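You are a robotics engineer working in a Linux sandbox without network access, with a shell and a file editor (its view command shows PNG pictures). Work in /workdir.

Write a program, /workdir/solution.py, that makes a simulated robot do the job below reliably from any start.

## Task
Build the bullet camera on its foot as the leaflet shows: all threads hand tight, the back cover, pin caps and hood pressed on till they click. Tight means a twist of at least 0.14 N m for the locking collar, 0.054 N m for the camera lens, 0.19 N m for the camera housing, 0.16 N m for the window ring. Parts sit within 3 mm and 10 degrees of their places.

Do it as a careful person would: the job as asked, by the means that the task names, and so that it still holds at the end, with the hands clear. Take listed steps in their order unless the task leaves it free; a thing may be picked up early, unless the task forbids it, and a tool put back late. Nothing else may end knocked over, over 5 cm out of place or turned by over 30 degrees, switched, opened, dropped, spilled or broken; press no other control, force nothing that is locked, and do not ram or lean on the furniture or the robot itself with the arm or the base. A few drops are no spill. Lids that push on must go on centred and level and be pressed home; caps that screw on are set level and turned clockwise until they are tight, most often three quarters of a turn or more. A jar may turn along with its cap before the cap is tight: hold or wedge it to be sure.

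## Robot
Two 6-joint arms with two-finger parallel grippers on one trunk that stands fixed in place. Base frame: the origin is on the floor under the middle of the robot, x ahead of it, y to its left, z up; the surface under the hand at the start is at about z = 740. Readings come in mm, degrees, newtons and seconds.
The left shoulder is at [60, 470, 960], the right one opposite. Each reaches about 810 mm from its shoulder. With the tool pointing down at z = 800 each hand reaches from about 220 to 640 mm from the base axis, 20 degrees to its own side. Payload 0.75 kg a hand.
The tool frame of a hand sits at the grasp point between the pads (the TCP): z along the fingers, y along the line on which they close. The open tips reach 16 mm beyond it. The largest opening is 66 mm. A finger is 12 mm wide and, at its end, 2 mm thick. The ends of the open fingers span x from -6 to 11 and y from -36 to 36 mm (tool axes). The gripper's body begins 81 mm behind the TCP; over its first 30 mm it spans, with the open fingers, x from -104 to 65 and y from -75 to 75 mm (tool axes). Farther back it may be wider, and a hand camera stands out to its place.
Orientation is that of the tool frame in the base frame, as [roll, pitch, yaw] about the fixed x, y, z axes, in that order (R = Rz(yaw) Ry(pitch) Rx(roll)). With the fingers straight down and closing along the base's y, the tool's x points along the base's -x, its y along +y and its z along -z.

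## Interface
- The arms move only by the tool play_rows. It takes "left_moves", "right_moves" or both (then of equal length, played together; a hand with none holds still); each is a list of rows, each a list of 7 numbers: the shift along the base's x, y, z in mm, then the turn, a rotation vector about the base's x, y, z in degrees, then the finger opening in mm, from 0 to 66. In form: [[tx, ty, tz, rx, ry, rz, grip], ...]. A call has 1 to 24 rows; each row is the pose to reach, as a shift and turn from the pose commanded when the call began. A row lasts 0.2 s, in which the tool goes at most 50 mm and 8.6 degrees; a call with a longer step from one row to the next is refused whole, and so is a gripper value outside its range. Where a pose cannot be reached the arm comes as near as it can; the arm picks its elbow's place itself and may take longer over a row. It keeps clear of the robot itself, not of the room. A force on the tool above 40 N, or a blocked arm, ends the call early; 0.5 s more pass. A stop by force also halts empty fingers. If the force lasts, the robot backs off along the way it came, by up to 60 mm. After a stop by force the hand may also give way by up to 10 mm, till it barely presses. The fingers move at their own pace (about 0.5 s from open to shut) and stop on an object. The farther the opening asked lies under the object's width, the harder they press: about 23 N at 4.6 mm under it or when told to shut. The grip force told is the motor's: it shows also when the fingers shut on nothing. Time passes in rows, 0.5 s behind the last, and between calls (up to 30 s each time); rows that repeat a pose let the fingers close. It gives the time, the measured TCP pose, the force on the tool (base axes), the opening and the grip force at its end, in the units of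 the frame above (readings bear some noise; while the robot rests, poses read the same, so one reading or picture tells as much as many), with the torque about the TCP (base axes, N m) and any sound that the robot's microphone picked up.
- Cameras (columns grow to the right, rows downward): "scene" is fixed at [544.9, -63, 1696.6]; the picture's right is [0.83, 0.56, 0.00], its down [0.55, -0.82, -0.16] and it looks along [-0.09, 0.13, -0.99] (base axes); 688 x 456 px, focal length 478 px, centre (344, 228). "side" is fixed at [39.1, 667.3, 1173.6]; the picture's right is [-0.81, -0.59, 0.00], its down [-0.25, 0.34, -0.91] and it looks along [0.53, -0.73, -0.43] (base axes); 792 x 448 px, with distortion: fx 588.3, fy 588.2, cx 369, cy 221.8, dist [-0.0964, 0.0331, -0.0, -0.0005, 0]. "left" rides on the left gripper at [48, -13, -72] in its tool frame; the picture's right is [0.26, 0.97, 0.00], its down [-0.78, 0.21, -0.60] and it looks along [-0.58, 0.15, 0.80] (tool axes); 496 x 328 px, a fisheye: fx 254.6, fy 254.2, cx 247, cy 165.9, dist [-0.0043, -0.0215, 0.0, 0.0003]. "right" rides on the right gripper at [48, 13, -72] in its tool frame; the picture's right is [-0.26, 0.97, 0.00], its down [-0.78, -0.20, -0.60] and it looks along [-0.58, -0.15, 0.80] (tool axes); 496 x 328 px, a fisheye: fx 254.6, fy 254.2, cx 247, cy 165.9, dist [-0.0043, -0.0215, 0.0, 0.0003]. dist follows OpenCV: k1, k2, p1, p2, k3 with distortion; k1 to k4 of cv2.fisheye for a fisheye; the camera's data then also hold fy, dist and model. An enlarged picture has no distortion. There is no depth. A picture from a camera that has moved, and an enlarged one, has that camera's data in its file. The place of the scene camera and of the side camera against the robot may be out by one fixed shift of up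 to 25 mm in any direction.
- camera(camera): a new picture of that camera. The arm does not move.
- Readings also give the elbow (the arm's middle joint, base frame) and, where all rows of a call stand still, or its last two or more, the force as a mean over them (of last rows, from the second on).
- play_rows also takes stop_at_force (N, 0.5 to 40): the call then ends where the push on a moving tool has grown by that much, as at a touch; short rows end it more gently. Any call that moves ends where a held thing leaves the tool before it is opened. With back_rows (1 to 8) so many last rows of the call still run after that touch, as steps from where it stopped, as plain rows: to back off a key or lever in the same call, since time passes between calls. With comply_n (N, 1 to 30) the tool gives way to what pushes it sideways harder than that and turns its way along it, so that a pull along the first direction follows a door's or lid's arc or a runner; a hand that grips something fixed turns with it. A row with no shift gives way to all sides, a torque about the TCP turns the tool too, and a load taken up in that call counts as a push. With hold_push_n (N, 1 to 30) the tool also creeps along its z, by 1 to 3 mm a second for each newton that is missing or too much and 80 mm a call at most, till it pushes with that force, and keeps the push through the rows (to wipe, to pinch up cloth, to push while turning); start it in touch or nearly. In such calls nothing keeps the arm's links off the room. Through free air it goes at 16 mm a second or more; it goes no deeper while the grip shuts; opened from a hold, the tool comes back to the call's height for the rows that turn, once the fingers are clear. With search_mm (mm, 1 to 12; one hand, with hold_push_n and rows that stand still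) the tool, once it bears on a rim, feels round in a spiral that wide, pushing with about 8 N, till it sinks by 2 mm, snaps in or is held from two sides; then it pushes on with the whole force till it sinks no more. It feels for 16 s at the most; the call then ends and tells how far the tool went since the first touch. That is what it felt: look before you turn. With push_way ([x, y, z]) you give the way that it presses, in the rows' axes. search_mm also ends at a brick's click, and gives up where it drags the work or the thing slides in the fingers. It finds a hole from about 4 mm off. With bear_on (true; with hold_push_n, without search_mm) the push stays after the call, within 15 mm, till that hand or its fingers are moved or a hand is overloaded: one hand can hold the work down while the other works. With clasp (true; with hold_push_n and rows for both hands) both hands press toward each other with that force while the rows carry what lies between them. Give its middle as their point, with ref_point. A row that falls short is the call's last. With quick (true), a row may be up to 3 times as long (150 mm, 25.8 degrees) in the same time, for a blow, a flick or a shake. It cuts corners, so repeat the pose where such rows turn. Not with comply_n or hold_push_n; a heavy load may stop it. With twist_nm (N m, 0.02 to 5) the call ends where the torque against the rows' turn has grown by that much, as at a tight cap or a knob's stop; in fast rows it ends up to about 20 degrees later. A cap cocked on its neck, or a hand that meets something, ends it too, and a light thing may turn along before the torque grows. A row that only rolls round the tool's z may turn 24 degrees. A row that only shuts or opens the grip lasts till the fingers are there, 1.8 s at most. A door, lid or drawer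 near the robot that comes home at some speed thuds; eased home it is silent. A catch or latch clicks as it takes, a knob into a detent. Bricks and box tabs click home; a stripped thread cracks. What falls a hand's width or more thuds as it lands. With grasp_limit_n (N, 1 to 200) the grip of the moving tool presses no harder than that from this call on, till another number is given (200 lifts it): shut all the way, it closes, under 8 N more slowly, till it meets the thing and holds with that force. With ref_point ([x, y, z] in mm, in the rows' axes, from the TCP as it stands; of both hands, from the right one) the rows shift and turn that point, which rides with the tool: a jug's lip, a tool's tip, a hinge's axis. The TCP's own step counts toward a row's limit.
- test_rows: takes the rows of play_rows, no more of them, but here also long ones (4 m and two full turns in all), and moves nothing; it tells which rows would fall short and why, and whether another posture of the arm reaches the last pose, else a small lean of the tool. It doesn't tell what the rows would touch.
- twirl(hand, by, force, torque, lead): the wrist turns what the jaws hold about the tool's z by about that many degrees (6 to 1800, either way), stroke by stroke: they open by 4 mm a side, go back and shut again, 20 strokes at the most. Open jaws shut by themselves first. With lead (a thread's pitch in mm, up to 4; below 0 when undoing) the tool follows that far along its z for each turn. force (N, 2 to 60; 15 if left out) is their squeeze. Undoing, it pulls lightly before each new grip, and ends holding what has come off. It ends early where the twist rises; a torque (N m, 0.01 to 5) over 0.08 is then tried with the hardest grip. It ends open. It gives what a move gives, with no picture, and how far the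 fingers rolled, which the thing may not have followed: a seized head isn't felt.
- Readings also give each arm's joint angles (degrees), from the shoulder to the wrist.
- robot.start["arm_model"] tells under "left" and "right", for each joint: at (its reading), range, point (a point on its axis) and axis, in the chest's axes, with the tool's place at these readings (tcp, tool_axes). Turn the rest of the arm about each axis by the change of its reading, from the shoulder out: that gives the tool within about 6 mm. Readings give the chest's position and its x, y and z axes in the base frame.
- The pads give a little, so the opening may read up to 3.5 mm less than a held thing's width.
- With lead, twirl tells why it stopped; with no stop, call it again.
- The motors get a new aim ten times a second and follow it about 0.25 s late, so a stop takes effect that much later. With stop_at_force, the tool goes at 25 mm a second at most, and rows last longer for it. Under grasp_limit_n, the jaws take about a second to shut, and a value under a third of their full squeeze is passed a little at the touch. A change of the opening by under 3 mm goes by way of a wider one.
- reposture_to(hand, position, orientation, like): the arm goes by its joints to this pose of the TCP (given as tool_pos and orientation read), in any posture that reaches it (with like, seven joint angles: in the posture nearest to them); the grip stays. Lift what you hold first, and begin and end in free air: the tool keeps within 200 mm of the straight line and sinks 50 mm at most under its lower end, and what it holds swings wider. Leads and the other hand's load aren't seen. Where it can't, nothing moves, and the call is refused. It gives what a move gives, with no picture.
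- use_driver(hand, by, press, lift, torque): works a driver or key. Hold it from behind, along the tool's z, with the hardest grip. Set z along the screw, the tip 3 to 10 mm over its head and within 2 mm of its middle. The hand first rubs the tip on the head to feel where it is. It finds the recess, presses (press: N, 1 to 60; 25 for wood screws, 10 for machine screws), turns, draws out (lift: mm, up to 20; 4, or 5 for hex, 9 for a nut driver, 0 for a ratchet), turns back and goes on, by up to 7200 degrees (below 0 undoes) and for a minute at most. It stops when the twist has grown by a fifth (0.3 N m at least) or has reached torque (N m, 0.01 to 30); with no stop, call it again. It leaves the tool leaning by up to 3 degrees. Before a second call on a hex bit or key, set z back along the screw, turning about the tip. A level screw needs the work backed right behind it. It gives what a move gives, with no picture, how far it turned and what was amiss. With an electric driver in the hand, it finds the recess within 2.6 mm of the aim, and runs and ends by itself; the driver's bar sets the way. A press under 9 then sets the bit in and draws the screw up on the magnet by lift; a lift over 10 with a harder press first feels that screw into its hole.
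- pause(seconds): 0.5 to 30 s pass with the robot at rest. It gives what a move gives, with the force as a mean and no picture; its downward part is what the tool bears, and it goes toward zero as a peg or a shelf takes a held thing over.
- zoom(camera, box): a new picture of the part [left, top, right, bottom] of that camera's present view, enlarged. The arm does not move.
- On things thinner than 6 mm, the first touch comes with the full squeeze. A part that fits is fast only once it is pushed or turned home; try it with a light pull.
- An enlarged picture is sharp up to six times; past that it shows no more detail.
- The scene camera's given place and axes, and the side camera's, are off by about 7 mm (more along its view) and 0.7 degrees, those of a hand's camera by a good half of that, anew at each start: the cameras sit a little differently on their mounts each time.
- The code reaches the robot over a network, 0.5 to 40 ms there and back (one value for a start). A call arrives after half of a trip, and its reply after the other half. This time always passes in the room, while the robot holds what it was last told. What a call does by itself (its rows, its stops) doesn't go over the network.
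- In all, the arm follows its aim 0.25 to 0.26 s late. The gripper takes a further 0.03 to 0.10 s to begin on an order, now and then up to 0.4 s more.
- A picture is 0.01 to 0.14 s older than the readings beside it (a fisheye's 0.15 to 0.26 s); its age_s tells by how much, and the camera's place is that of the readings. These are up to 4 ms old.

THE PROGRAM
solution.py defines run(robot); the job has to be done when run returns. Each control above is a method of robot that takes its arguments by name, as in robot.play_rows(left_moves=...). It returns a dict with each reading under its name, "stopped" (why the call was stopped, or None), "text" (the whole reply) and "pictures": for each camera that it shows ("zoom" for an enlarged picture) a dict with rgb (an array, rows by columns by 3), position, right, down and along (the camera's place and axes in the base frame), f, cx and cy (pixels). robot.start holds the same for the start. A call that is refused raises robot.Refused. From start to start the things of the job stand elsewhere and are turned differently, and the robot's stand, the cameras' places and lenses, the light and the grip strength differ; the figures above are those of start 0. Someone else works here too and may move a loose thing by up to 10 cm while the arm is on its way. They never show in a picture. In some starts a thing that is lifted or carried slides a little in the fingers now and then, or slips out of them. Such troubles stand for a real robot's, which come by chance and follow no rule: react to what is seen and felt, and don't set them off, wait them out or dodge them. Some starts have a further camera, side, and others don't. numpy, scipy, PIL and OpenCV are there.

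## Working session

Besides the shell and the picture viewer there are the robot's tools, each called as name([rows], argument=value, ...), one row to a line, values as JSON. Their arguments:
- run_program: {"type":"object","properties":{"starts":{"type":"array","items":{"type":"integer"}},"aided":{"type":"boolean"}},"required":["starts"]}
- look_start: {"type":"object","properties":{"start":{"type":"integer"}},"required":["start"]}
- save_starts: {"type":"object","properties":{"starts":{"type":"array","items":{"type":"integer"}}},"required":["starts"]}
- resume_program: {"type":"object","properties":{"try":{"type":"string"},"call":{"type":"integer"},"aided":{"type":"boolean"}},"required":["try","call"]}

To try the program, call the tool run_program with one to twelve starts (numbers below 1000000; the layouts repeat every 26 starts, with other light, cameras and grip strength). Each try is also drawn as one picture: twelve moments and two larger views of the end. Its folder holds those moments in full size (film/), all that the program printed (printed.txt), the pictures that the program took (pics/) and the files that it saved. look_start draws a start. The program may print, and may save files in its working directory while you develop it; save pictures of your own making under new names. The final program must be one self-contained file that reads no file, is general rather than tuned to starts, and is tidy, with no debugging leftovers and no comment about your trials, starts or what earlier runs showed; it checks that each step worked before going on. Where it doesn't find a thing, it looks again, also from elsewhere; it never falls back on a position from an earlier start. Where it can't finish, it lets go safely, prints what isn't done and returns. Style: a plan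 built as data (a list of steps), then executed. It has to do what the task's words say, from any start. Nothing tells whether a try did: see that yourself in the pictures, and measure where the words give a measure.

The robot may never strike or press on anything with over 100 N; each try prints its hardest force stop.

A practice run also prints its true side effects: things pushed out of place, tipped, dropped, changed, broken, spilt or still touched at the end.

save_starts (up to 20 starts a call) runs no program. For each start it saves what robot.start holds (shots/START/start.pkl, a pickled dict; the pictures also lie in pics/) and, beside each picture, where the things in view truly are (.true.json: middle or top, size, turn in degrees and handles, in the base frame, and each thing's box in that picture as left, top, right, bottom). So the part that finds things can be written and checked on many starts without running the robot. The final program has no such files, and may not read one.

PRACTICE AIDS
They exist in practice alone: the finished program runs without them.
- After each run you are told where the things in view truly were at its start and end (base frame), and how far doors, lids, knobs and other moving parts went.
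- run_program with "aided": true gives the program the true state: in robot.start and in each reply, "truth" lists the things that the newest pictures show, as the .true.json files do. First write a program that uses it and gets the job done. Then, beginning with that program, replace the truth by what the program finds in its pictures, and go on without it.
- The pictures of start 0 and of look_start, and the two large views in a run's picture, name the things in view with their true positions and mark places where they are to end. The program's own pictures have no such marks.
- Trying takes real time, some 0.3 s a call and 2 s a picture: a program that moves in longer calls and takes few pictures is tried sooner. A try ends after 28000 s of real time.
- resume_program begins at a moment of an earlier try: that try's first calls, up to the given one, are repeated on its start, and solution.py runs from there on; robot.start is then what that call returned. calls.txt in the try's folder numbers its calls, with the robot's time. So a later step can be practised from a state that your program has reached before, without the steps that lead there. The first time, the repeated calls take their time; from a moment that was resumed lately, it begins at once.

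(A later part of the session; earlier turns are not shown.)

```bash
cd /workdir; cat src/j_seeing.py src/k3_handling.py
```

```text
# ---------------------------------------------------------------- finding the kit and its parts

def find_mat(views):
    """The kit's pose in the base frame: where the mat's outline takes in most blue and least wood; or None."""
    xs, ys = np.meshgrid(np.arange(0, 1100, 5), np.arange(-800, 800, 5), indexing="ij")
    points, votes = np.dstack([xs, ys, 0 * xs + 750]), np.zeros(xs.shape, np.float32)
    for view in views:
        pixels = view.pixels(points)
        r, g, b = np.moveaxis(view.sample(view.rgb, pixels) + 10.0, -1, 0)
        votes += view.within(pixels) * (1.0 * ((b > 1.3 * r) & (b > 1.1 * g) & (b > 80)) - ((r > 1.3 * b) & (r > 90)))
    options = []
    for yaw in range(-40, 41, 2):
        local = (np.dstack(np.meshgrid(*[np.arange(-400, 401, 5)] * 2, [0], indexing="ij")) @ rot(UP * yaw)).T
        inside = np.all([(low < v) & (v < high) for v, (low, high) in zip(local, MAT)], 0).T
        scores = cv2.filter2D(votes, -1, inside.astype(np.float32), borderType=cv2.BORDER_CONSTANT)
        options.append((scores.max() - 2 * abs(yaw), yaw, scores.argmax()))
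    score, yaw, cell = max(options)
    return pose(points.reshape(-1, 3)[cell]) @ turn(z=yaw) if score > 2000 else None


GRID = np.stack(np.meshgrid(np.arange(-276, 232, 2.0), np.arange(-470, 472, 2.0), 0, indexing="ij"), -1)[:, :, 0]
FIXTURES = (np.abs(GRID[..., 0] + 35) > 225) | np.any([(np.abs(GRID[..., :2] - at) < half).all(-1) for at, half, _ in NESTS], 0)

CLUTTER = 70, 52, 36                        # how high other things are taken to be: as a rule, and where they hem in a part


def disc(radius):
    return cv2.getStructuringElement(cv2.MORPH_ELLIPSE, (2 * int(radius / 2) + 1,) * 2)


def colour_shares(views, height):
    """For each place of the grid, at that height over the ground: the share of the pictures that show each colour."""
    points = GRID + UP * (ground(GRID) + height)[..., None]
    votes = np.zeros((*GRID.shape[:2], len(COLOURS)), np.float32)
    for view in views:
        shown = cv2.resize(np.uint8(view.shows(points[1::3, 1::3])), GRID.shape[1::-1], interpolation=cv2.INTER_NEAREST)
        pixels = view.pixels(points)
        i, j = np.nonzero(cv2.erode(shown, disc(4)) & view.within(pixels))
        u, v = np.rint(pixels[i, j]).astype(int).T
        votes[i, j, view.colours[v, u]] += (200 / norm(points[i, j] - view.T[:3, 3], axis=1)) ** 2
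    return votes / (votes.sum(2, keepdims=True) + 0.05)


def find_clutter(shares, parts, size):
    """Where things of over that size, which are no parts, stand beside the mat."""
    bare = cv2.blur(shares[..., COLOURS.index("wood")], (3, 3)) > 0.3
    other = ~bare & (ground(GRID, 8) < 0) & (GRID[..., 0] > MAT[0][0] - 30) & ~footprints(parts, 8)
    return cv2.morphologyEx(np.uint8(other), cv2.MORPH_OPEN, disc(size / 2)) > 0


def footprints(parts, margin):
    covered = np.zeros(GRID.shape[:2], np.uint8)
    for part in parts:
        cv2.fillConvexPoly(covered, cv2.convexHull(np.int32(np.rint((part.points - GRID[0, 0])[::7, 1::-1] / 2))), 1)
    return cv2.dilate(covered, disc(margin)) > 0


def seeds(kind, shares, taken):
    """The likeliest places for a part: blobs of its colours that do not run on to both sides."""
    radius, scores = KINDS[kind].width / 2, []
    shades = KINDS[kind].shades + [COLOURS.index("dark")] * (kind in ("housing", "hood"))
    steps = [np.rint(rot(UP * a)[:2, 0] * (radius + 2)).astype(int) for a in range(0, 180, 30)]
    for layer in shares[:1 + (length(kind) > 15) + (length(kind) > 40)]:
        own = cv2.filter2D(layer[..., shades].sum(2) * ~taken, -1, np.float32(disc(radius) / disc(radius).sum()))
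        beside = [np.minimum(np.roll(own, step, (0, 1)), np.roll(own, -step, (0, 1))) for step in steps]
        scores.append(own - np.max(beside, 0))
    scores = np.max(scores, 0) * ~taken
    peaks = np.nonzero((scores >= cv2.dilate(scores, disc(0.6 * radius + 6))) & (scores > 0.08))
    return GRID[peaks][np.argsort(-scores[peaks])]


def postures(kind):
    """The ways in which a part may stand, lean or lie."""
    leaning = [(25, 6)] if KINDS[kind].width < 20 else [(12, 8), (24, 12), (36, 16), (48, 16)]
    rings = [(0, 1), *leaning, *[(tilt, 1 if tilt == 180 else 9 if kind == "spacer" else 18) for tilt in KINDS[kind].fallen]]
    return [rot(UP * (180 if kind == "spacer" and tilt == 90 else 360) * i / count) @ rot((0, tilt, 0))
            for tilt, count in rings for i in range(count)]


def rested(kind, R, places):
    """The origins of a part that is turned by R and rests on the table, the mat or a fixture, with its middle over those places."""
    points = (cloud(kind, 1 + KINDS[kind].width // 10) - UP * length(kind) / 2) @ R.T
    points = points[points[:, 2] < points[:, 2].min() - TABLE]
    heights = (BARE.under(places[:, None] + points) - points[:, 2]).max(1)
    return np.c_[places[:, :2], heights] - R[:, 2] * length(kind) / 2


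def match(kind, views, R, origins, others, blur, handicaps=0.0):
    """Of the poses with these origins, the one whose edges best suit the pictures; and its score."""
    T, scores, total = pose(origins.mean(0), R), np.zeros(len(origins)), 0.3
    middle = R[:, 2] * length(kind) / 2
    for view in views:
        points, tangents, _ = view.edges_of(SHAPES[kind], T, others)
        if len(points) >= 10:
            some = slice(None, None, len(points) // 80 + 1)
            pixels, normals = view.normals(apply(T, points[some]), tangents[some] @ R.T)
            shifts = view.pixels(origins + middle) - view.pixels(T[:3, 3] + middle)
            scores += edge_scores(view, pixels, normals, shifts, blur)
            total += 1
    scores = scores / total - handicaps
    return scores.max(), pose(origins[scores.argmax()], R)


def colour_share(kind, views, T):
    """How much of the part's shape at T has the part's colours in the pictures."""
    points = cloud(kind, 1 + KINDS[kind].width // 10)
    points = apply(T, points + (2 if KINDS[kind].width < 20 else 0.8) * unit(UP * length(kind) / 2 - points))
    hits = []
    for view in views:
        u, v = np.rint(view.pixels(points[view.shows(points)])).astype(int).T
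        hits += list(np.isin(view.colours[v, u], KINDS[kind].shades))
    return np.mean(hits) if hits else 0.0


def hole_turn(kind, view, T):
    """How far a board at T has to be turned to put its holes where the picture has them, with nothing beside them."""
    yaws, scores = np.arange(-90, 90, 3), []
    for P in (T @ turn(z=yaw) for yaw in yaws):
        points, tangents, _ = view.edges_of(HOLES, P, [(SHAPES[kind], P)])
        pixels, normals = view.normals(apply(P, points), tangents @ P[:3, :3].T)
        scores.append(len(points) and edge_scores(view, pixels, normals, np.mgrid[-1:2, -1:2].reshape(2, -1).T, 3).max())
    beside = np.max([np.roll(scores, i) for i in (-8, -7, -6, 6, 7, 8)], 0)
    return yaws[np.argmax(scores - 0.7 * beside - 0.08 * (np.abs(yaws) > 4))]


def polish(kind, views, T, shift, tilt, others, search=0):
    """Fit a part from T, which is that far out in place and tilt; returns how well it fits, from 0 to 1, and its pose."""
    shape, symmetry, near = SHAPES[kind], KINDS[kind].symmetry, views[0].lens.get("model") != "fisheye"
    middle = pose(apply(T, UP * length(kind) / 2))
    sigma = spread((*shift, 0.01, 0.01, 0.01), T, middle) + spread((0, 0, 0, tilt, tilt, 6 if symmetry else 0), T, pose(middle[:3, 3], T[:3, :3]))
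    found = fit(shape, views, T, sigma, search, others, reaches=(8, 6, 4, 3, 2, 2)[0 if near else 1:])
    if symmetry:
        if kind in BOARDS:
            yaw = hole_turn(kind, views[0], found.T) if near else 0
        else:
            yaw = max(range(0, 360 // symmetry, 10),
                      key=lambda yaw: match(kind, views, found.T[:3, :3] @ rot(UP * yaw), found.T[None, :3, 3], others, 1.5)[0])
        found = fit(shape, views, found.T @ turn(z=yaw), sigma, 0, others, reaches=(4, 3, 2, 2))
    return found.share * min(1.0, (0.55 if near else 0.25) + colour_share(kind, views, found.T)), found.T


def held_pose(kind, views, T, pads, others):
    """Fit a part that was last known at T, and may have slid between the pads or turned about them."""
    small = KINDS[kind].width < 10          # little shows of its tilt

    def settled(start):
        sigma = spread((1.5, 0.4, 1.5, 2.5 if kind in STANDS else 1, 1 if small else 3, 1), start, pads)
        found = fit(SHAPES[kind], views, start, sigma, 0, others, reaches=(7, 5, 4, 3, 2.5, 2))
        step = gap(pads, found.T @ inv(T) @ pads)
        return found.share - 0.008 * norm(step[:3]) - (0.012 if small else 0.003) * norm(step[3:]), found

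    results = [settled(T)]
    if results[0][0] < 0.8:
        ticks, options = np.arange(-7, 7.1, 0.7), []
        slides = np.array([(x, y, z) for x in ticks for y in (-0.6, 0, 0.6) for z in ticks if np.hypot(x, z) < 8])
        pivots = [a * pads[:3, 1] for a in (0, -5, 5, -10, 10, -16, 16, -23, 23, -30, 30)]
        pivots += [a * np.cross(pads[:3, 1], T[:3, 2]) for a in (-5, 5, -10, 10) if kind in STANDS]
        for pivot in pivots:
            P = nudged(pads, np.r_[0, 0, 0, pivot]) @ inv(pads) @ T
            handicaps = 0.004 * norm(slides, axis=1) + 0.001 * norm(pivot)
            options.append(match(kind, views, P[:3, :3], P[:3, 3] + slides @ pads[:3, :3].T, others, 5, handicaps))
        results += [settled(P) for _, P in options[:1] + sorted(options[1:], key=lambda option: -option[0])[:3]]
    return max(results, key=lambda result: result[0])[1]


def end_for_end(kind, T):
    return T @ lift(length(kind)) @ turn(x=180)


def seam_shows(view, T):
    """How much darker than the wall beside it the line is where the seam of a housing at T would run."""
    out = np.array([rot(UP * a)[:, 0] for a in range(0, 360, 5)])
    points = apply(T, 28 * out[:, None] + UP * (SEAM + np.arange(-4, 4.1, 0.25))[:, None])
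    seen = view.shows(points[:, 16]) & ((unit(view.T[:3, 3] - points[:, 16]) * (out @ T[:3, :3].T)).sum(1) > 0.35)
    if seen.sum() < 3:
        return 0.0
    light = np.log(view.sample(view.rgb, view.pixels(points[seen])).mean(2) + 10).mean(0)
    return (np.minimum(light[:-12], light[12:]) - light[6:-6]).max()


def right_way_round(kind, views, T):
    """T, or T end for end if the part is a housing whose seam says so."""
    other = end_for_end(kind, T)
    return other if kind == "housing" and max(seam_shows(view, other) - seam_shows(view, T) for view in views) > 0.06 else T


def nearest_views(views, kind, place):
    """The five pictures that show a part at that place best."""
    around = place * (1, 1, 0) + UP * ground(place) + np.vstack([cloud(kind, 12), UP])
    return sorted(views, key=lambda view: -view.shows(around).mean() ** 2 * view.scale(place))[:5]


def examine(kind, views, place, reach, turns, parts):
    """The best pose of a part near that place, in any of those postures; and how well it fits, from 0 to 1."""
    ticks = np.arange(-reach, reach + 0.1, 0.8 + reach / 12)
    places = place + np.array([(x, y, 0) for x in ticks for y in ticks if np.hypot(x, y) <= reach + 1])
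    views = nearest_views(views, kind, place)
    others = [(p.shape, p.T) for p in parts if norm(p.middle - place) < 90] + [(SHAPES["kit"], pose())] * bool(ground(place, -10))
    blur = float(np.clip(np.round(1.2 * views[0].scale(place)), 2, 5))
    options = sorted((match(kind, views[:4], R, rested(kind, R, places), (), blur) for R in turns), key=lambda o: -o[0])
    results = [(0.0, options[0][1])]
    flipped = [(score, end_for_end(kind, T)) for score, T in options[:2] if kind in ("cap", "lens") and T[2, 2] < 0.5]
    for score, T in options[:4] + flipped:
        if score > 0.17:
            quality, free = polish(kind, views, T, (3, 3, 1.5), 5, others)
            results.append((quality - 0.05 * (1 + (KINDS[kind].width < 20) + (free[2, 2] < -0.5)), free))
            for start in (T, free):
                if angle(start[:3, 2], UP) < 5 + 150 / KINDS[kind].width:
                    level = swing(start[:3, 2], UP) @ start[:3, :3]
                    origin = rested(kind, level, apply(start, [UP * length(kind) / 2]))[0]
                    results.append(polish(kind, views, pose(origin, level), (2, 2, 0.2), 0, others))
    quality, T = max(results, key=lambda result: result[0])
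    witnesses = sum(view.shows(apply(T, [UP * length(kind) / 2]))[0] for view in views)
    return quality * (1 if witnesses > 1 else 0.72), T


def like_lettering(T):
    """Whether a part at T would lie along the mat's lettering."""
    return (np.abs(T[:2, 3] - LETTERING[0]) < LETTERING[1]).all() and abs(T[1, 2]) > 0.9


def apart(part, others, mistaken):
    """Whether a part is clear of the others, and of the places where its kind was wrongly thought to be."""
    return (all(cdist(part.points[::9], p.points[::9]).min() > 0.5 and norm(p.middle - part.middle) > 8 for p in others)
            and all(p.kind != part.kind or norm((p.middle - part.middle)[:2]) > 10 for p in mistaken))


def find_parts(views, parts, kinds, mistaken):
    """Look for one more part for each of the kinds listed; returns those that were found, and the clutter."""
    shares = [colour_shares(views, height) for height in (5, 15, 32)]
    kinds, found = list(kinds), []
    for small, thorough in itertools.product((False, True), repeat=2):
        for kind in KINDS:
            if kind in kinds and small == (KINDS[kind].width < 20):
                known = parts + found
                clutter = np.uint8(find_clutter(shares[0], known, 60 if small else 120))
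                taken = FIXTURES | footprints(known, 4) | (cv2.dilate(clutter, disc(6)) > 0)
                places = seeds(kind, shares, taken)[:(4 if thorough and not small else 8) + 4 * kinds.count(kind)]
                turns = postures(kind)[:None if thorough else 1]
                results = [examine(kind, views, place, 4 + 0.35 * KINDS[kind].width, turns, known) for place in places]
                results = [Part(kind, T, quality=quality - 0.35 * like_lettering(T)) for quality, T in results]
                least = (0.2 if small else 0.35) if thorough else 0.7
                for part in sorted(results, key=lambda part: -part.quality):
                    if kind in kinds and part.quality > least and apart(part, parts + found, mistaken):
                        kinds.remove(kind)
                        found.append(part)
    return found, GRID[find_clutter(shares[0], parts + found, 60)] + UP * CLUTTER[0]
# ---------------------------------------------------------------- handling parts

@dataclass
class Leg:
    """One carry of a part: its grasp at the start, and the pose in which it is to end."""
    cost: float
    part: Part
    arm: Arm
    tool: np.ndarray
    width: float
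    opening: float
    goal: np.ndarray
    last: bool
    rough: bool = False                     # whether the fingers may take the part askew


class Handler(Finder):
    """Takes parts up and sets them down."""

    def free_spots(self, part, terrain):
        """Places on the mat, within reach of both arms, with the most room round them."""
        between = np.mean([arm.model.base[:2, 3] for arm in self.arms], 0)
        xs, ys = np.meshgrid(np.arange(MAT[0][0] + 40, -50, 8), between[1] + np.arange(-180, 181, 8))
        spots = np.c_[xs.ravel(), ys.ravel(), 0 * xs.ravel()]
        room = cv2.distanceTransform((terrain.heights < 1).astype(np.uint8), cv2.DIST_L2, 5)[terrain.cells(spots)]
        room -= KINDS[part.kind].width / 2
        scores = np.minimum(room, 45) - 0.12 * np.abs(spots[:, 1] - between[1]) - 0.03 * spots[:, 0]
        chosen = []
        for i in np.argsort(-scores):
            if len(chosen) < 2 and room[i] > 10 and all(norm(spots[i] - spot) > 50 for spot in chosen):
                chosen.append(spots[i])
        return chosen

    def rests(self, part, terrain):
        """The poses in which a part can be laid down to be taken anew, the upright ones first.

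        A board that lies on its back is let go nearly on edge, a little over the mat, so that it falls onto its feet.
        """
        stand = [pose(STANDS[part.kind])] if part.kind in STANDS else []
        turns = [np.eye(3)] * (not stand)
        if not stand or part.T[2, 2] < 0:
            turns += [rot(rot(UP * yaw)[:, 0] * KINDS[part.kind].lying) for yaw in range(0, 360, 45)]
        spots = np.array(self.free_spots(part, terrain))
        return stand + [pose(origin + 12 * UP * len(stand), R) for R in turns if len(spots) for origin in rested(part.kind, R, spots)]

    def holds(self, part, T, terrain):
        kind = KINDS[part.kind]
        climb = min(5.5, kind.width / 3) if abs(T[2, 2]) < 0.5 else 5.5
        return self.wary(holds(self.arms, part.kind, T, terrain, length(part.kind) - kind.height + 25, (13, 7), climb))

    def wary(self, table):
        """Make the grasps dearer that are like one that has failed."""
        for arm, tool in self.failures:
            steps = inv(tool) @ table.poses
            alike = (norm(steps[..., :3, 3], axis=-1) < 15) & (np.trace(steps, axis1=-2, axis2=-1) > 3.85)
            table.costs[self.arms.index(arm)] += 3 * alike
        return table

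    def rough_legs(self, part, terrain):
        """Carries of a small lying part to the open mat, in any grip from above: even one across its corners."""
        kind, legs = KINDS[part.kind], []
        frames = [pose(part.middle)] + [pose(spot + UP * kind.width / 2) for spot in self.free_spots(part, terrain)]
        spares = kind.width + 6, kind.width + 2
        start, *ends = [self.wary(holds(self.arms, part.kind, T @ lift(-kind.height), terrain, 25, spares, 2.5)) for T in frames]
        for T, end in zip(frames[1:], ends):
            cost, (arm, *cell), last = cheapest_leg(start.costs, end.costs, 0)
            goal = T @ turn(z=YAWS[last] - YAWS[cell[1]]) @ inv(frames[0]) @ part.T
            legs.append(Leg(cost + 20, part, self.arms[arm], start.poses[tuple(cell)], kind.width, start.openings[tuple(cell)], goal, False, True))
        return legs

    def plan(self, part, target, finish, relay=False):
        """The next carry on the way to the target pose, where finish is the table of costs; with relay, one to a rest."""
        symmetry, terrain = KINDS[part.kind].symmetry, self.terrain(part)
        start, stops = self.holds(part, part.T, terrain), [(finish, 0.0)]

        def leg(goal, end, further):
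            cost, (arm, *cell), last = cheapest_leg(start.costs, end, symmetry)
            tool, width, opening = (table[tuple(cell)] for table in (start.poses, start.widths, start.openings))
            goal = goal @ turn(z=YAWS[last] - YAWS[cell[1]])
            return Leg(cost + further, part, self.arms[arm], tool, width, opening, goal, end is finish)

        best = leg(target, finish, np.inf if relay else 0.0)
        for T in self.rests(part, terrain):
            upright = T[2, 2] > 0.99
            detour = KINDS[part.kind].detour * (1 if upright else 1.5)
            if best.cost > start.costs.min() + finish.min() + detour:
                table = self.holds(part, T, terrain).costs
                for i in range(len(YAWS) // symmetry if symmetry and upright else 1):
                    turned = np.roll(table, -i, -1)
                    further = detour + min(cheapest_leg(turned, end, symmetry)[0] + rest for end, rest in stops[:1 if upright else None])
                    best = min(best, leg(T @ turn(z=YAWS[i]), turned, further), key=lambda leg: leg.cost)
                    if upright and i % 3 == 0:
                        stops.append((turned, further))
        if part.rolls and length(part.kind) < 15 and start.costs.min() > 7:
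            best = min([best, *self.rough_legs(part, terrain)], key=lambda leg: leg.cost)
        return best

    def close_look(self, arm, part):
        """Correct the pose of a part that lies before the fingers."""
        self.sight(arm)
        view = arm.view(part.middle, 20 + 0.6 * max(KINDS[part.kind].width, length(part.kind)))
        upright = abs(part.T[2, 2]) > 0.999
        starts = [part.T] + [end_for_end(part.kind, part.T)] * (180 in KINDS[part.kind].fallen)
        for search in (4, 12):
            fits = [polish(part.kind, [view], T, (3, 3, 0.7), 0.5 if upright else 2, self.screens(part), search) for T in starts]
            quality, T = fits[-1] if fits[-1][0] > fits[0][0] + 0.08 else fits[0]
            dbg("seen", part.kind, Fit(T, quality, 0, None, np.zeros((1, 3))), part.T, [view])
            if quality > 0.45:
                part.T = right_way_round(part.kind, [view], T)
                return
        raise Lost(f"the {part.kind} is not where it was")

    def pick(self, leg):
        """Take a part as the leg says; returns False if it has to be planned anew."""
        dbg("plan", leg)
        arm, part = leg.arm, leg.part
        grasp, before = inv(part.T) @ leg.tool, part.T
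        up = unit(UP - leg.tool[:3, 1] * leg.tool[2, 1])
        over = ((part.points - apply(leg.tool, GRIP)) @ up).max() + 6
        arm.opening = leg.opening
        self.travel(arm, within_reach(arm, pose(up * (over + 6)) @ leg.tool @ lift(-12)))
        self.close_look(arm, part)
        change = gap(before, part.T)
        if norm(change[:3]) > 6 or norm(change[3:]) > 10:
            return False
        tool = part.T @ grasp
        point, back = apply(tool, GRIP), leeway(part.kind, part.T, tool)
        if back.any():
            arm.glide(pose(back + up * (over + 3)) @ tool)
            arm.glide(pose(back + up * 4) @ tool)
            arm.settle(point + back + UP, across=0.6)
            for share in (0.7, 0.45, 0.2):
                arm.nudge(point + share * back + UP)
        elif leg.opening - leg.width < 11 or self.terrain(part).room(tool[None], int(leg.opening)) < 6:
            arm.glide(pose(up * (over + 3)) @ tool)
            arm.settle(point + up * over, across=0.6, band=(-1.5, 3))
            if up[2] < 0.995:
                arm.glide(pose(up * 4) @ tool)
            arm.lower(point + 3 * up)
        else:
            arm.glide(pose(up * 4) @ tool)
        arm.settle(point, across=0.8, band=(-0.9, 0.9))
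        if norm(arm.miss(point)[:2]) < 1.5 and abs(arm.miss(point)[2]) < 2.5:
            arm.close(KINDS[part.kind].squeeze)
            dbg("closed", arm.width, -arm.miss(point))
        if not leg.width - 3 < arm.width < (leg.opening - 4 if leg.rough else leg.width + 1):
            self.failures.append((arm, tool))
            self.withdraw(arm, part, leg.opening, over + 10)
            return False
        arm.take(part, leg.width)
        arm.glide(within_reach(arm, lift(20) @ arm.T))
        return True

    def sweep(self, part):
        """Roll a small lying part out of a tight place with the side of the shut fingers; returns whether it could be tried."""
        if not part.rolls:
            return False
        radius, terrain, tip = KINDS[part.kind].width / 2, self.terrain(part), TIP - (3, 0, 0)
        angles = itertools.product(range(-120, 121, 5), range(10, 46, 3), range(-40, 41, 10))
        tools = np.array([tool_pose(part.middle + UP * radius, *angle) for angle in angles]) @ pose(-tip)
        ways = np.vstack([unit(tools[:, :3, 1] * (1, 1, 0)) @ rot(UP * yaw) for yaw in (-7, 7, 173, 187)])
        paths = np.array([np.vstack([tools] * 4)] * 5)
        paths[..., :3, 3] += ways * np.array([-radius - 2.5, 0, 20, 40, 60])[:, None, None]
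        costs = np.array([strain(arm, paths[0]) + strain(arm, paths[-1]) for arm in self.arms])
        for margin, cost in ((6, np.inf), (12, 2), (16, 2)):
            costs[:, terrain.above(part.middle + 60 * ways, margin) < 0] += cost
        for tools in paths:
            fine = np.flatnonzero(np.isfinite(costs).any(0))
            costs[:, fine[terrain.room(tools[fine], 0) == 0]] = np.inf
        hand, best = np.unravel_index(costs.argmin(), costs.shape)
        if not np.isfinite(costs[hand, best]):
            return False
        arm, tool, way, before = self.arms[hand], paths[0, best], ways[best], part.middle
        dbg("sweep", arm.hand, costs[hand, best], way, arm.model.joints(tool))
        arm.opening = opening_for(part.kind, 20)
        self.travel(arm, within_reach(arm, lift(20) @ tool @ lift(-10)))
        self.close_look(arm, part)
        tool = pose(part.middle - before) @ tool
        arm.grip(0, grasp_limit_n=FULL)
        arm.glide(lift(7) @ tool)
        arm.settle(apply(tool, tip) + 4 * UP, tip, across=0.7, band=(-1.5, 2))
        arm.lower(apply(tool, tip) - UP, tip, tries=2)
        for distance in range(2, 66, 3):
            arm.nudge(apply(tool, tip) + distance * way - UP * min(distance / 10, radius - 2), tip)
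            dbg("swept", distance, apply(arm.T, tip), arm.reading("force"))
        part.T = pose((apply(arm.T, tip) - part.middle) * (1, 1, 0)) @ part.T
        arm.glide(lift(25) @ arm.T)
        self.follow_up(part)
        return True

    def measure_held(self, arm, views, least=0.3):
        """Find from pictures how the part sits in the fingers; at least that share of its edges has to show."""
        part = arm.held
        others = self.screens(part)
        found = held_pose(part.kind, views, part.T, arm.T @ pose(GRIP), others)
        dbg("held", part.kind, found, part.T, views)
        if found.share < least:
            raise Unclear(f"the {part.kind} does not sit in the fingers as it should")
        if not KINDS[part.kind].symmetry:
            found.T[:3, :3] = swing(part.T[:3, 2], found.T[:3, 2]) @ part.T[:3, :3]
        part.T, arm.hold = found.T, inv(arm.T) @ found.T

    def withdraw(self, arm, part, opening, rise):
        """Open the fingers and take them away from the part."""
        arm.grip(opening)
        tool, back = arm.T, leeway(part.kind, part.T, arm.T)
        for share in (0.3, 0.6, 1) if back.any() else ():
            arm.nudge(apply(tool, GRIP) + share * back)
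        arm.glide(within_reach(arm, pose(back + rise * unit(UP - tool[:3, 1] * tool[2, 1])) @ tool))

    def let_go(self, arm, spare, rise):
        part, arm.held = arm.held, None
        part.T = arm.T @ arm.hold
        self.withdraw(arm, part, min(WIDEST, round(arm.span + spare)), rise)

    def set_down(self, arm, goal):
        part = arm.held
        size = max(KINDS[part.kind].width, length(part.kind))
        self.travel(arm, lift(12 + size / 4) @ goal @ inv(arm.hold))
        self.sight(arm)
        view = arm.view(apply(arm.T @ arm.hold, UP * length(part.kind) / 2), 16 + 0.55 * size)
        with contextlib.suppress(Unclear):
            self.measure_held(arm, [view], 0.5)
            if within_limits(arm, goal @ inv(arm.hold), 4):
                arm.glide(lift(5) @ goal @ inv(arm.hold))
        point = arm.hold[:3, 3]
        if part.kind in STANDS:
            arm.settle(np.r_[goal[:2, 3], apply(arm.T, point)[2] - 1], point, across=0.8, band=(-2, 2))
        arm.lower(np.r_[apply(arm.T, point)[:2], goal[2, 3] - 0.5], point)
        self.let_go(arm, 16, length(part.kind) - KINDS[part.kind].height + 20)
        part.T = pose((*part.T[:2, 3], goal[2, 3]), swing(part.T[:3, 2], goal[:3, 2]) @ part.T[:3, :3])
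        if goal[2, 2] < 0.99:
            self.follow_up(part)

    def put_aside(self, arm):
        """Lay the held part down in the easiest way."""
        part, terrain = arm.held, self.terrain()
        goals = np.array([T @ turn(z=yaw) for T in self.rests(part, terrain) for yaw in YAWS])
        tools = goals @ inv(arm.hold)
        costs = strain(arm, tools) + 4 * (goals[:, 2, 2] < 0.99) + 3 * (1 + tools[:, 2, 2])
        costs += 20 * (terrain.room(lift(1) @ tools, int(min(WIDEST, arm.span + 16))) == 0)
        if not np.isfinite(costs).any():
            raise Trouble(f"the {part.kind} cannot be laid down")
        self.set_down(arm, goals[costs.argmin()])
```

```bash
cd /workdir; cat src/c_parts.py src/i_bench.py src/k1_bench.py; cat dev/replay.py dev/ed.py dev/lg.sh
```

```text
# ---------------------------------------------------------------- the kit
# A part's frame has z along its axis, from its lowest face up. The kit's frame lies on the mat
# under the foot, with x towards the leaflet.

CREASE, HIDDEN = "crease", "hidden"
PINS = ((0, -17), (0, 17))
MAT = (-210, 110), (-300, 300)
TABLE = -10.0
LETTERING = (-200, 0), (8, 80)              # the middle and half the size of the mat's lettering, which looks like spacers
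SEAM = 20.2                                 # where a thin line runs round the housing


def tube(r, z0, z1, bore=0.0, mark=()):
    return [(bore, z0), (r, z0), (r, z1, *mark), (bore, z1, *mark)]


def foot_shape():
    s = Shape().box((-28, 28), (-28, 28), (0, 7), edges=False)
    s.lathe([(0, 7), (12, 7), (12, 29.7), (9.9, 30, HIDDEN), (9.9, 40.5, HIDDEN), (9.4, 42, CREASE), (0, 42)])
    corners = [(4.3, 6.3, 42), (-4.3, 6.3, 42), (-4.3, -6.3, 42), (4.3, -6.3, 42)]
    for i, at in enumerate(itertools.product((-20, 20), repeat=2)):
        s.circle(2.25, 7.2, at).line(corners[i - 1], corners[i])
    return s


def cover_shape():
    s = Shape().box((-4, 4), (-6, 6), (0, 25))
    s.lathe([(0, 25), (27.8, 25), (27.8, 25.3, HIDDEN), (28, 25.4), (28, 30, CREASE), (24.7, 30, HIDDEN), (24.7, 39), (23, 41), (0, 41)])
    for at in PINS:
        s.lathe([(0, 41), (1.5, 41), (1.5, 73.5), (0.5, 76), (0, 76)], at)
    return s


def board_shape():
    s = Shape().lathe(tube(22.3, 0, 1.6))
    for at in PINS:
        s.circle(1.95, 1.6, at)
    return s


def power_shape():
    s = board_shape().box((-9, 9), (-7, 7), (1.6, 10.1))
    for x in (-5.7, 5.7):
        s.line((x, -7, 10.3), (x, 7, 10.3))
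    return s


def infrared_shape():
    s = board_shape().lathe([(9, 1.6), (12, 1.6, CREASE), (12, 8.6, CREASE), (9, 8.6, CREASE)])
    for a in np.radians([middle + off for middle in (0, 180) for off in (-50, -25, 0, 25, 50)]):
        s.lathe([(*corner, HIDDEN) for corner in tube(2.5, 1.6, 7)], (17 * np.cos(a), 17 * np.sin(a)))
    return s


def hood_shape():
    s = Shape().lathe([(28.7, 0), (31.25, 0), (31.25, 28.5), (25.65, 28.5, CREASE), (25.65, 26.3), (28.7, 26.3, HIDDEN)])
    arc = np.radians(np.linspace(-84, 84, 9))
    rim = np.c_[np.cos(arc), np.sin(arc), 0 * arc]
    top = 32.8, 40.3, 44.3, 46.6, 47.2, 46.6, 44.3, 40.3, 32.8
    for i in range(8):
        s.block([r * rim[j] + UP * z for r in (28.9, 31.2) for j in (i, i + 1) for z in (28.5, top[j] - 0.1)])
        for r, side in ((31.4, 1), (28.7, -1)):
            s.line(*(r * rim[j] + UP * top[j] for j in (i, i + 1)), (side * unit(rim[i] + rim[i + 1]), UP))
    return s


def kit_shape():
    s = Shape(2.5).box(*MAT, (TABLE, 0), edges=False)
    corners = [(MAT[0][i], MAT[1][j], 0) for i, j in ((0, 0), (1, 0), (1, 1), (0, 1))]
    for i in range(4):
        s.line(corners[i - 1], corners[i])
    for (x, y), (a, b), height in NESTS:
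        s.box((x - a, x + a), (y - b, y + b), (0, height))
    for y in (223, 247):
        s.box((14, 76), (y - 3, y + 3), (0, 8))
    return s


def stands_shape():
    s = Shape()
    for kind in BOARDS:
        s.lathe(tube(20, 0, 8), STANDS[kind][:2])
    return s


HOLES = Shape(0.5).circle(1.95, 1.6, PINS[0]).circle(1.95, 1.6, PINS[1])
BOARDS = ("power", "sensor", "infrared")
STANDS = {"seal": (45, 231, 8), "power": (-45, 235, 8), "sensor": (-135, 235, 8), "infrared": (-135, 155, 8)}
NESTS = (((0, 0), (36.5, 36.5), 7.2), ((20, 125), (10.2, 12.2), 14.0), ((-75, -85), (12.2, 12.2), 5.2))

SHAPES = {
    "kit": kit_shape(),
    "stands": stands_shape(),
    "foot": foot_shape(),
    "collar": Shape().lathe([(10.3, 0), (14.9, 0), (14.9, 12, CREASE), (10.3, 12, CREASE)]),
    "cover": cover_shape(),
    "seal": Shape().lathe(tube(28, 0, 4, 25.2)),
    "power": power_shape(),
    "sensor": board_shape().lathe([(6.3, 1.6), (9, 1.6, CREASE), (9, 9.6, CREASE), (7.1, 10, CREASE)]),
    "infrared": infrared_shape(),
    "spacer": Shape(0.8).lathe([(1.95, 0), (4.65, 0), (4.65, 10.7, CREASE), (2.6, 11, HIDDEN), (1.95, 10.3, CREASE)]),
    "cap": Shape(0.8).lathe([(0, 0), (4.45, 0), (4.45, 11.1, CREASE), (3.6, 12), (0, 12)]).ring(4.45, 8.5)
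    .circle(1.95, 0, faces=((0, -1), (0, -1))),
    "lens": Shape(1).lathe([(0, 0), (5.9, 0), (5.9, 6, HIDDEN), (8, 6), (8, 25), (7, 26), (0, 26)]).ring(8.1, 13.2, 14.4),
    "housing": Shape(2).lathe([(25, 0), (28, 0), (28, 53.4, CREASE), (27.4, 54), (26, 54, HIDDEN), (25, 53, CREASE)]),
    "window": Shape().lathe([(0, 0), (24.5, 0), (24.5, 7, HIDDEN), (28, 7), (28, 15.5, CREASE), (27.5, 16),
                             (21.2, 16, CREASE), (21.2, 14, CREASE), (0, 14)]),
    "hood": hood_shape(),
}
# ---------------------------------------------------------------- what lies on the table

@dataclass(frozen=True)
class Kind:
    height: float                           # where on its axis the fingers take it
    width: float                            # how wide it is there
    colours: str
    symmetry: int = 0                       # in how many turns it fits; 0 for any
    count: int = 1
    fallen: tuple = (90,)                   # how far it may be tilted when it has fallen over
    lying: float = 90                       # how far it is tilted when it is laid down to be turned over
    detour: float = 5                       # what it costs to stand it down on the way
    squeeze: float = FULL                   # how hard it is held; a thin board that is squeezed too hard tips over

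    @property
    def shades(self):
        return [COLOURS.index(name) for name in self.colours.split()]


BOARD = dict(symmetry=1, fallen=(180,), lying=78, squeeze=18)
KINDS = {
    "power": Kind(-0.5, 44.6, "green yellow", **BOARD),
    "sensor": Kind(-0.5, 44.6, "blue", **BOARD),
    "infrared": Kind(-0.5, 44.6, "red", **BOARD),
    "seal": Kind(1, 56, "orange red", fallen=()),
    "cover": Kind(36.5, 49.4, "white", symmetry=2, fallen=(118,), lying=47, detour=12),
    "housing": Kind(42, 56, "white"),
    "hood": Kind(19, 62, "white", symmetry=1, fallen=(90, 197)),
    "window": Kind(12.5, 56, "dark", fallen=(90, 180)),
    "lens": Kind(20, 16, "dark", fallen=(90, 180)),
    "collar": Kind(7, 29.8, "dark white"),
    "cap": Kind(8.5, 9, "yellow", count=2, fallen=(90, 180)),
    "spacer": Kind(7.5, 9, "white", count=4),
}


@dataclass(eq=False)
class Part:
    kind: str
    T: np.ndarray
    fitted: bool = False
    quality: float = 1.0                    # how well the pictures bore out its pose

    @property
    def shape(self):
        return SHAPES[self.kind]

    @property
    def points(self):
        return apply(self.T, cloud(self.kind))

    @property
    def middle(self):
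        return apply(self.T, UP * length(self.kind) / 2)

    @property
    def rolls(self):
        """Whether it is a small part that lies on its side."""
        return KINDS[self.kind].width < 20 and abs(self.T[2, 2]) < 0.5

    @property
    def on_stand(self):
        return self.kind in STANDS and norm(gap(self.T, pose(STANDS[self.kind]))) < 2.5


@functools.lru_cache(None)
def landmarks(stocked):
    """The mat and its fixtures, with those kinds of parts on their stands."""
    shape = Shape().include(SHAPES["kit"], pose()).include(SHAPES["foot"], pose())
    for kind in stocked:
        shape.include(SHAPES[kind], pose(STANDS[kind]))
    return shape


@functools.lru_cache(None)
def cloud(kind, step=1.2):
    return SHAPES[kind].surface(step, slice(1, None) if kind == "kit" else slice(None))


def length(kind):
    return cloud(kind)[:, 2].max()


def ground(points, margin=0):
    """The height of the mat or the table at those points."""
    lows, highs = np.transpose(MAT)
    return np.where(((lows - margin < points[..., :2]) & (points[..., :2] < highs + margin)).all(-1), 0.0, TABLE)


class Terrain:
    """The height of everything on the table, on a 1 mm grid in the kit's frame."""

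    CORNER, SIZE = np.array([-420, -620]), np.array([800, 1240])
    MARGINS = (1, 3, 6, 12)

    def __init__(self, parts, clutter=None):
        self.heights = np.full(self.SIZE, TABLE, np.float32)
        for corner in itertools.product((0, 1), (0, 1), [0]) if clutter is not None else ():
            self.heights[self.cells(clutter + corner)] = clutter[:, 2]
        (x0, y0), (x1, y1) = np.transpose(MAT) - self.CORNER
        self.heights[x0:x1 + 1, y0:y1 + 1] = 0
        for points in [cloud("kit"), cloud("stands")] + [part.points for part in parts]:
            np.maximum.at(self.heights, self.cells(points), points[:, 2])
        self.widened = {}

    def cells(self, points):
        cells = np.clip(np.rint(points[..., :2] - self.CORNER).astype(int), 0, self.SIZE - 1)
        return cells[..., 0], cells[..., 1]

    def under(self, points):
        return self.heights[self.cells(points)]

    def above(self, points, margin):
        """How high the points are over all that lies within margin of them."""
        if margin not in self.widened:
            disc = cv2.getStructuringElement(cv2.MORPH_ELLIPSE, (2 * margin + 1,) * 2)
            self.widened[margin] = cv2.dilate(self.heights, disc)
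        return points[..., 2] - self.widened[margin][self.cells(points)]

    def room(self, poses, opening):
        """For each tool pose: the widest of the margins that the gripper keeps, or 0."""
        fingers, body = (apply_all(poses, points) for points in gripper_points(opening))
        room = np.zeros(len(poses))
        for margin in self.MARGINS:
            wide = max(6, margin)
            free = (self.above(fingers, margin).min(1) > 0.4) & (self.above(body, wide).min(1) > 2 + margin / 2)
            room[free] = margin
        return room


BARE = Terrain([])
# ---------------------------------------------------------------- both arms at the table

class Bench:
    """The two arms and what is known of the things before them."""

    def __init__(self, robot):
        self.sounds = []
        self.failures = []                  # the arms and tool poses with which a part could not be gripped
        self.arms = [Arm(robot, hand, self.sounds) for hand in ("left", "right")]
        self.parts = [Part("foot", pose(), fitted=True)]
        self.clutter = None
        self.site = pose()                  # where the foot stands

    def other(self, arm):
        return self.arms[arm is self.arms[0]]

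    def on_camera(self, part):
        return norm((part.middle - self.site[:3, 3])[:2]) < 30 and part.T[2, 3] > 20

    def terrain(self, *without):
        return Terrain([p for p in self.parts if p not in without and all(p is not arm.held for arm in self.arms)], self.clutter)

    def screens(self, *parts, reach=110):
        """What may hide those parts."""
        for arm in self.arms:
            if arm.held:
                arm.held.T = arm.T @ arm.hold
        near = [(p.shape, p.T) for p in self.parts if p not in parts and norm(p.middle - parts[-1].middle) < reach]
        return near + [(SHAPES["kit"], pose())] * bool(parts[-1].points[:, 2].min() < -3)

    def travel(self, arm, goal, polite=False):
        """Go over everything to a pose of the tool; unless polite, have the other arm get out of the way."""
        load = apply(arm.hold, cloud(arm.held.kind, 4)) if arm.held else np.zeros((0, 3))
        path, other = route(arm, goal, self.terrain(), load), self.other(arm)
        swept = np.vstack([np.linspace(a, b, 2 + int(np.abs(b - a).max() / 5)) for a, b in zip([arm.q, *path], path)])
        if not polite and clearance(arm, swept, other, [other.q]) < 115:
            self.park(other)
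        arm.follow(path)

    def park(self, arm):
        if np.abs(arm.q - arm.park).max() > 4:
            self.travel(arm, arm.model.tool(arm.park), polite=True)

    def watch(self, arm, poses):
        """Have the other hand look at the foot from the side, clear of this arm at those poses of its tool."""
        other, point, work = self.other(arm), self.site[:3, 3] + 85 * UP, arm.model.joints(np.array(poses))
        options = np.array(list(itertools.product((270, 300, 330), (0, -12, -24, 12), (17, 23, 29), (10, 20, 30))))
        eyes = np.array([eye_pose(other, point, distance, heading(other, point) + other.side * yaw, dip, tilt)
                         for distance, yaw, dip, tilt in options])
        joints = other.model.joints(eyes)
        costs = strain(other, eyes) + np.abs(options - (270, 0, 17, 30)) @ (0.01, 0.03, 0.06, 0.02)
        costs += (np.abs(joints - other.q).max(1) > 4) + 20 * (self.terrain().room(lift(-12) @ eyes, int(WIDEST)) < 12)
        for i in np.argsort(costs)[:np.isfinite(costs).sum()]:
            if clearance(other, [joints[i]], arm, work) > 125:
                if np.abs(joints[i] - other.q).max() > 4:
                    other.opening = WIDEST
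                    self.travel(other, eyes[i], polite=True)
                    self.sight(other)
                return
        self.park(other)

    def sight(self, arm, search=12):
        """Take a wide picture, and learn from the mat and its fixtures where the hand truly is."""
        arm.shift(np.zeros(3))
        view, found = arm.view(), []
        shape = landmarks(tuple(p.kind for p in self.parts if p.on_stand and p is not arm.held))
        believed, doubt = view.T, 4 * arm.model.doubt(view.q) + np.diag([1, 1, 0, 0, 0, 0.1]) ** 2
        if arm.held:
            view.screens.append((arm.held.shape, arm.T @ arm.hold))
        for roll in (0, -2.5, 2.5, -5, 5)[:1 + 4 * (search > 20)]:
            view.T = believed @ turn(z=roll)
            found.append(locate(view, shape, doubt, search, (10, 8, 6, 5, 4, 3, 2.5, 2, 2)))
            if found[-1].share > 0.75:
                break
        best = max(found, key=lambda f: f.share)
        dbg("sight", arm.hand, best.share, best.count, gap(believed, best.T))
        view.T, view.slop, view.fields = believed, (0.4, 0.4), {}
        if best.share > 0.5 and best.count > 60:
            arm.model.learn(view.q, best.T, best.weight)
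            view.T = best.T
        return view
"""replay.py RUNDIR [cur] : run that try's solution (or the present one) on its recorded replies, in /tmp/rp_startN"""
import sys,os,pickle,glob,cv2,shutil
class End(BaseException): pass
class Replay:
    class Refused(Exception): pass
    def __init__(s,d,hook=None):
        s.d=d; s.calls=[]; s.i=0; s.hook=hook
        with open(d+'/calls.pkl','rb') as h:
            while True:
                try: s.calls.append(pickle.load(h))
                except EOFError: break
        s.files=[f for f in sorted(glob.glob(d+'/pics/*.png'),key=lambda f:int(os.path.basename(f).split('_')[0])) if '/000_' not in f]
        s.start=s.fill(0,pickle.load(open(d+'/start.pkl','rb')))
    def fill(s,n,r):
        r=dict(r); r['pictures']={c:dict(p) for c,p in r['pictures'].items()}
        for c,p in r['pictures'].items():
            f=s.files.pop(0) if n else f'{s.d}/pics/000_{c}.png'; assert c in f,(n,c,f); p['rgb']=cv2.imread(f)[...,::-1].copy()
        return r
    def __getattr__(s,name):
        def call(**kw):
            if s.i>=len(s.calls): raise End('end of record')
            n,nm,k,r=s.calls[s.i]; s.i+=1
            if nm!=name: raise End(f'call {n}: {name} instead of {nm}')
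            if s.hook: s.hook(n)
            return s.fill(n,r)
        return call
def module(d,cur=False):
    import types
    w='/tmp/rp_start'+d.split('start')[-1]; shutil.rmtree(w,True); os.makedirs(w); os.chdir(w)
    f='/workdir/solution.py' if cur else d+'/solution.py'; m=types.ModuleType('sol'); sys.modules['sol']=m
    exec(compile(open(f).read(),f,'exec'),m.__dict__); return m
if __name__=='__main__':
    d='/workdir/runs/'+sys.argv[1]; m=module(d,len(sys.argv)>2)
    try: m.run(Replay(d))
    except End as e: print(e)
def sub(f,a,b,n=1):
    s=open(f).read(); assert a in s,(f,a); open(f,'w').write(s.replace(a,b) if n==0 else s.replace(a,b,n))
def between(f,a,b,new):
    s=open(f).read(); i=s.index(a); j=s.index(b,i) if b else len(s); open(f,'w').write(s[:i]+new+s[j:])
#!/bin/bash
# lg.sh DIR FROM TO [filter-out regex] : compact log between steps
awk -v a="$2" -v b="$3" '/^=====/{on=($2>=a&&$2<b)} on' /workdir/runs/$1/log.txt | grep -Ev "${4:-^(sight|lower|settled|stroke |stack|checked)}" | grep -v '^ *[~^]*$' | sed 's/  */ /g; s/\[ /[/g; s/ \]/]/g; s/\[-\?0\. -\?0\. -\?0\. -\?0\. -\?0\. -\?0\.\] //' | cut -c1-170
```

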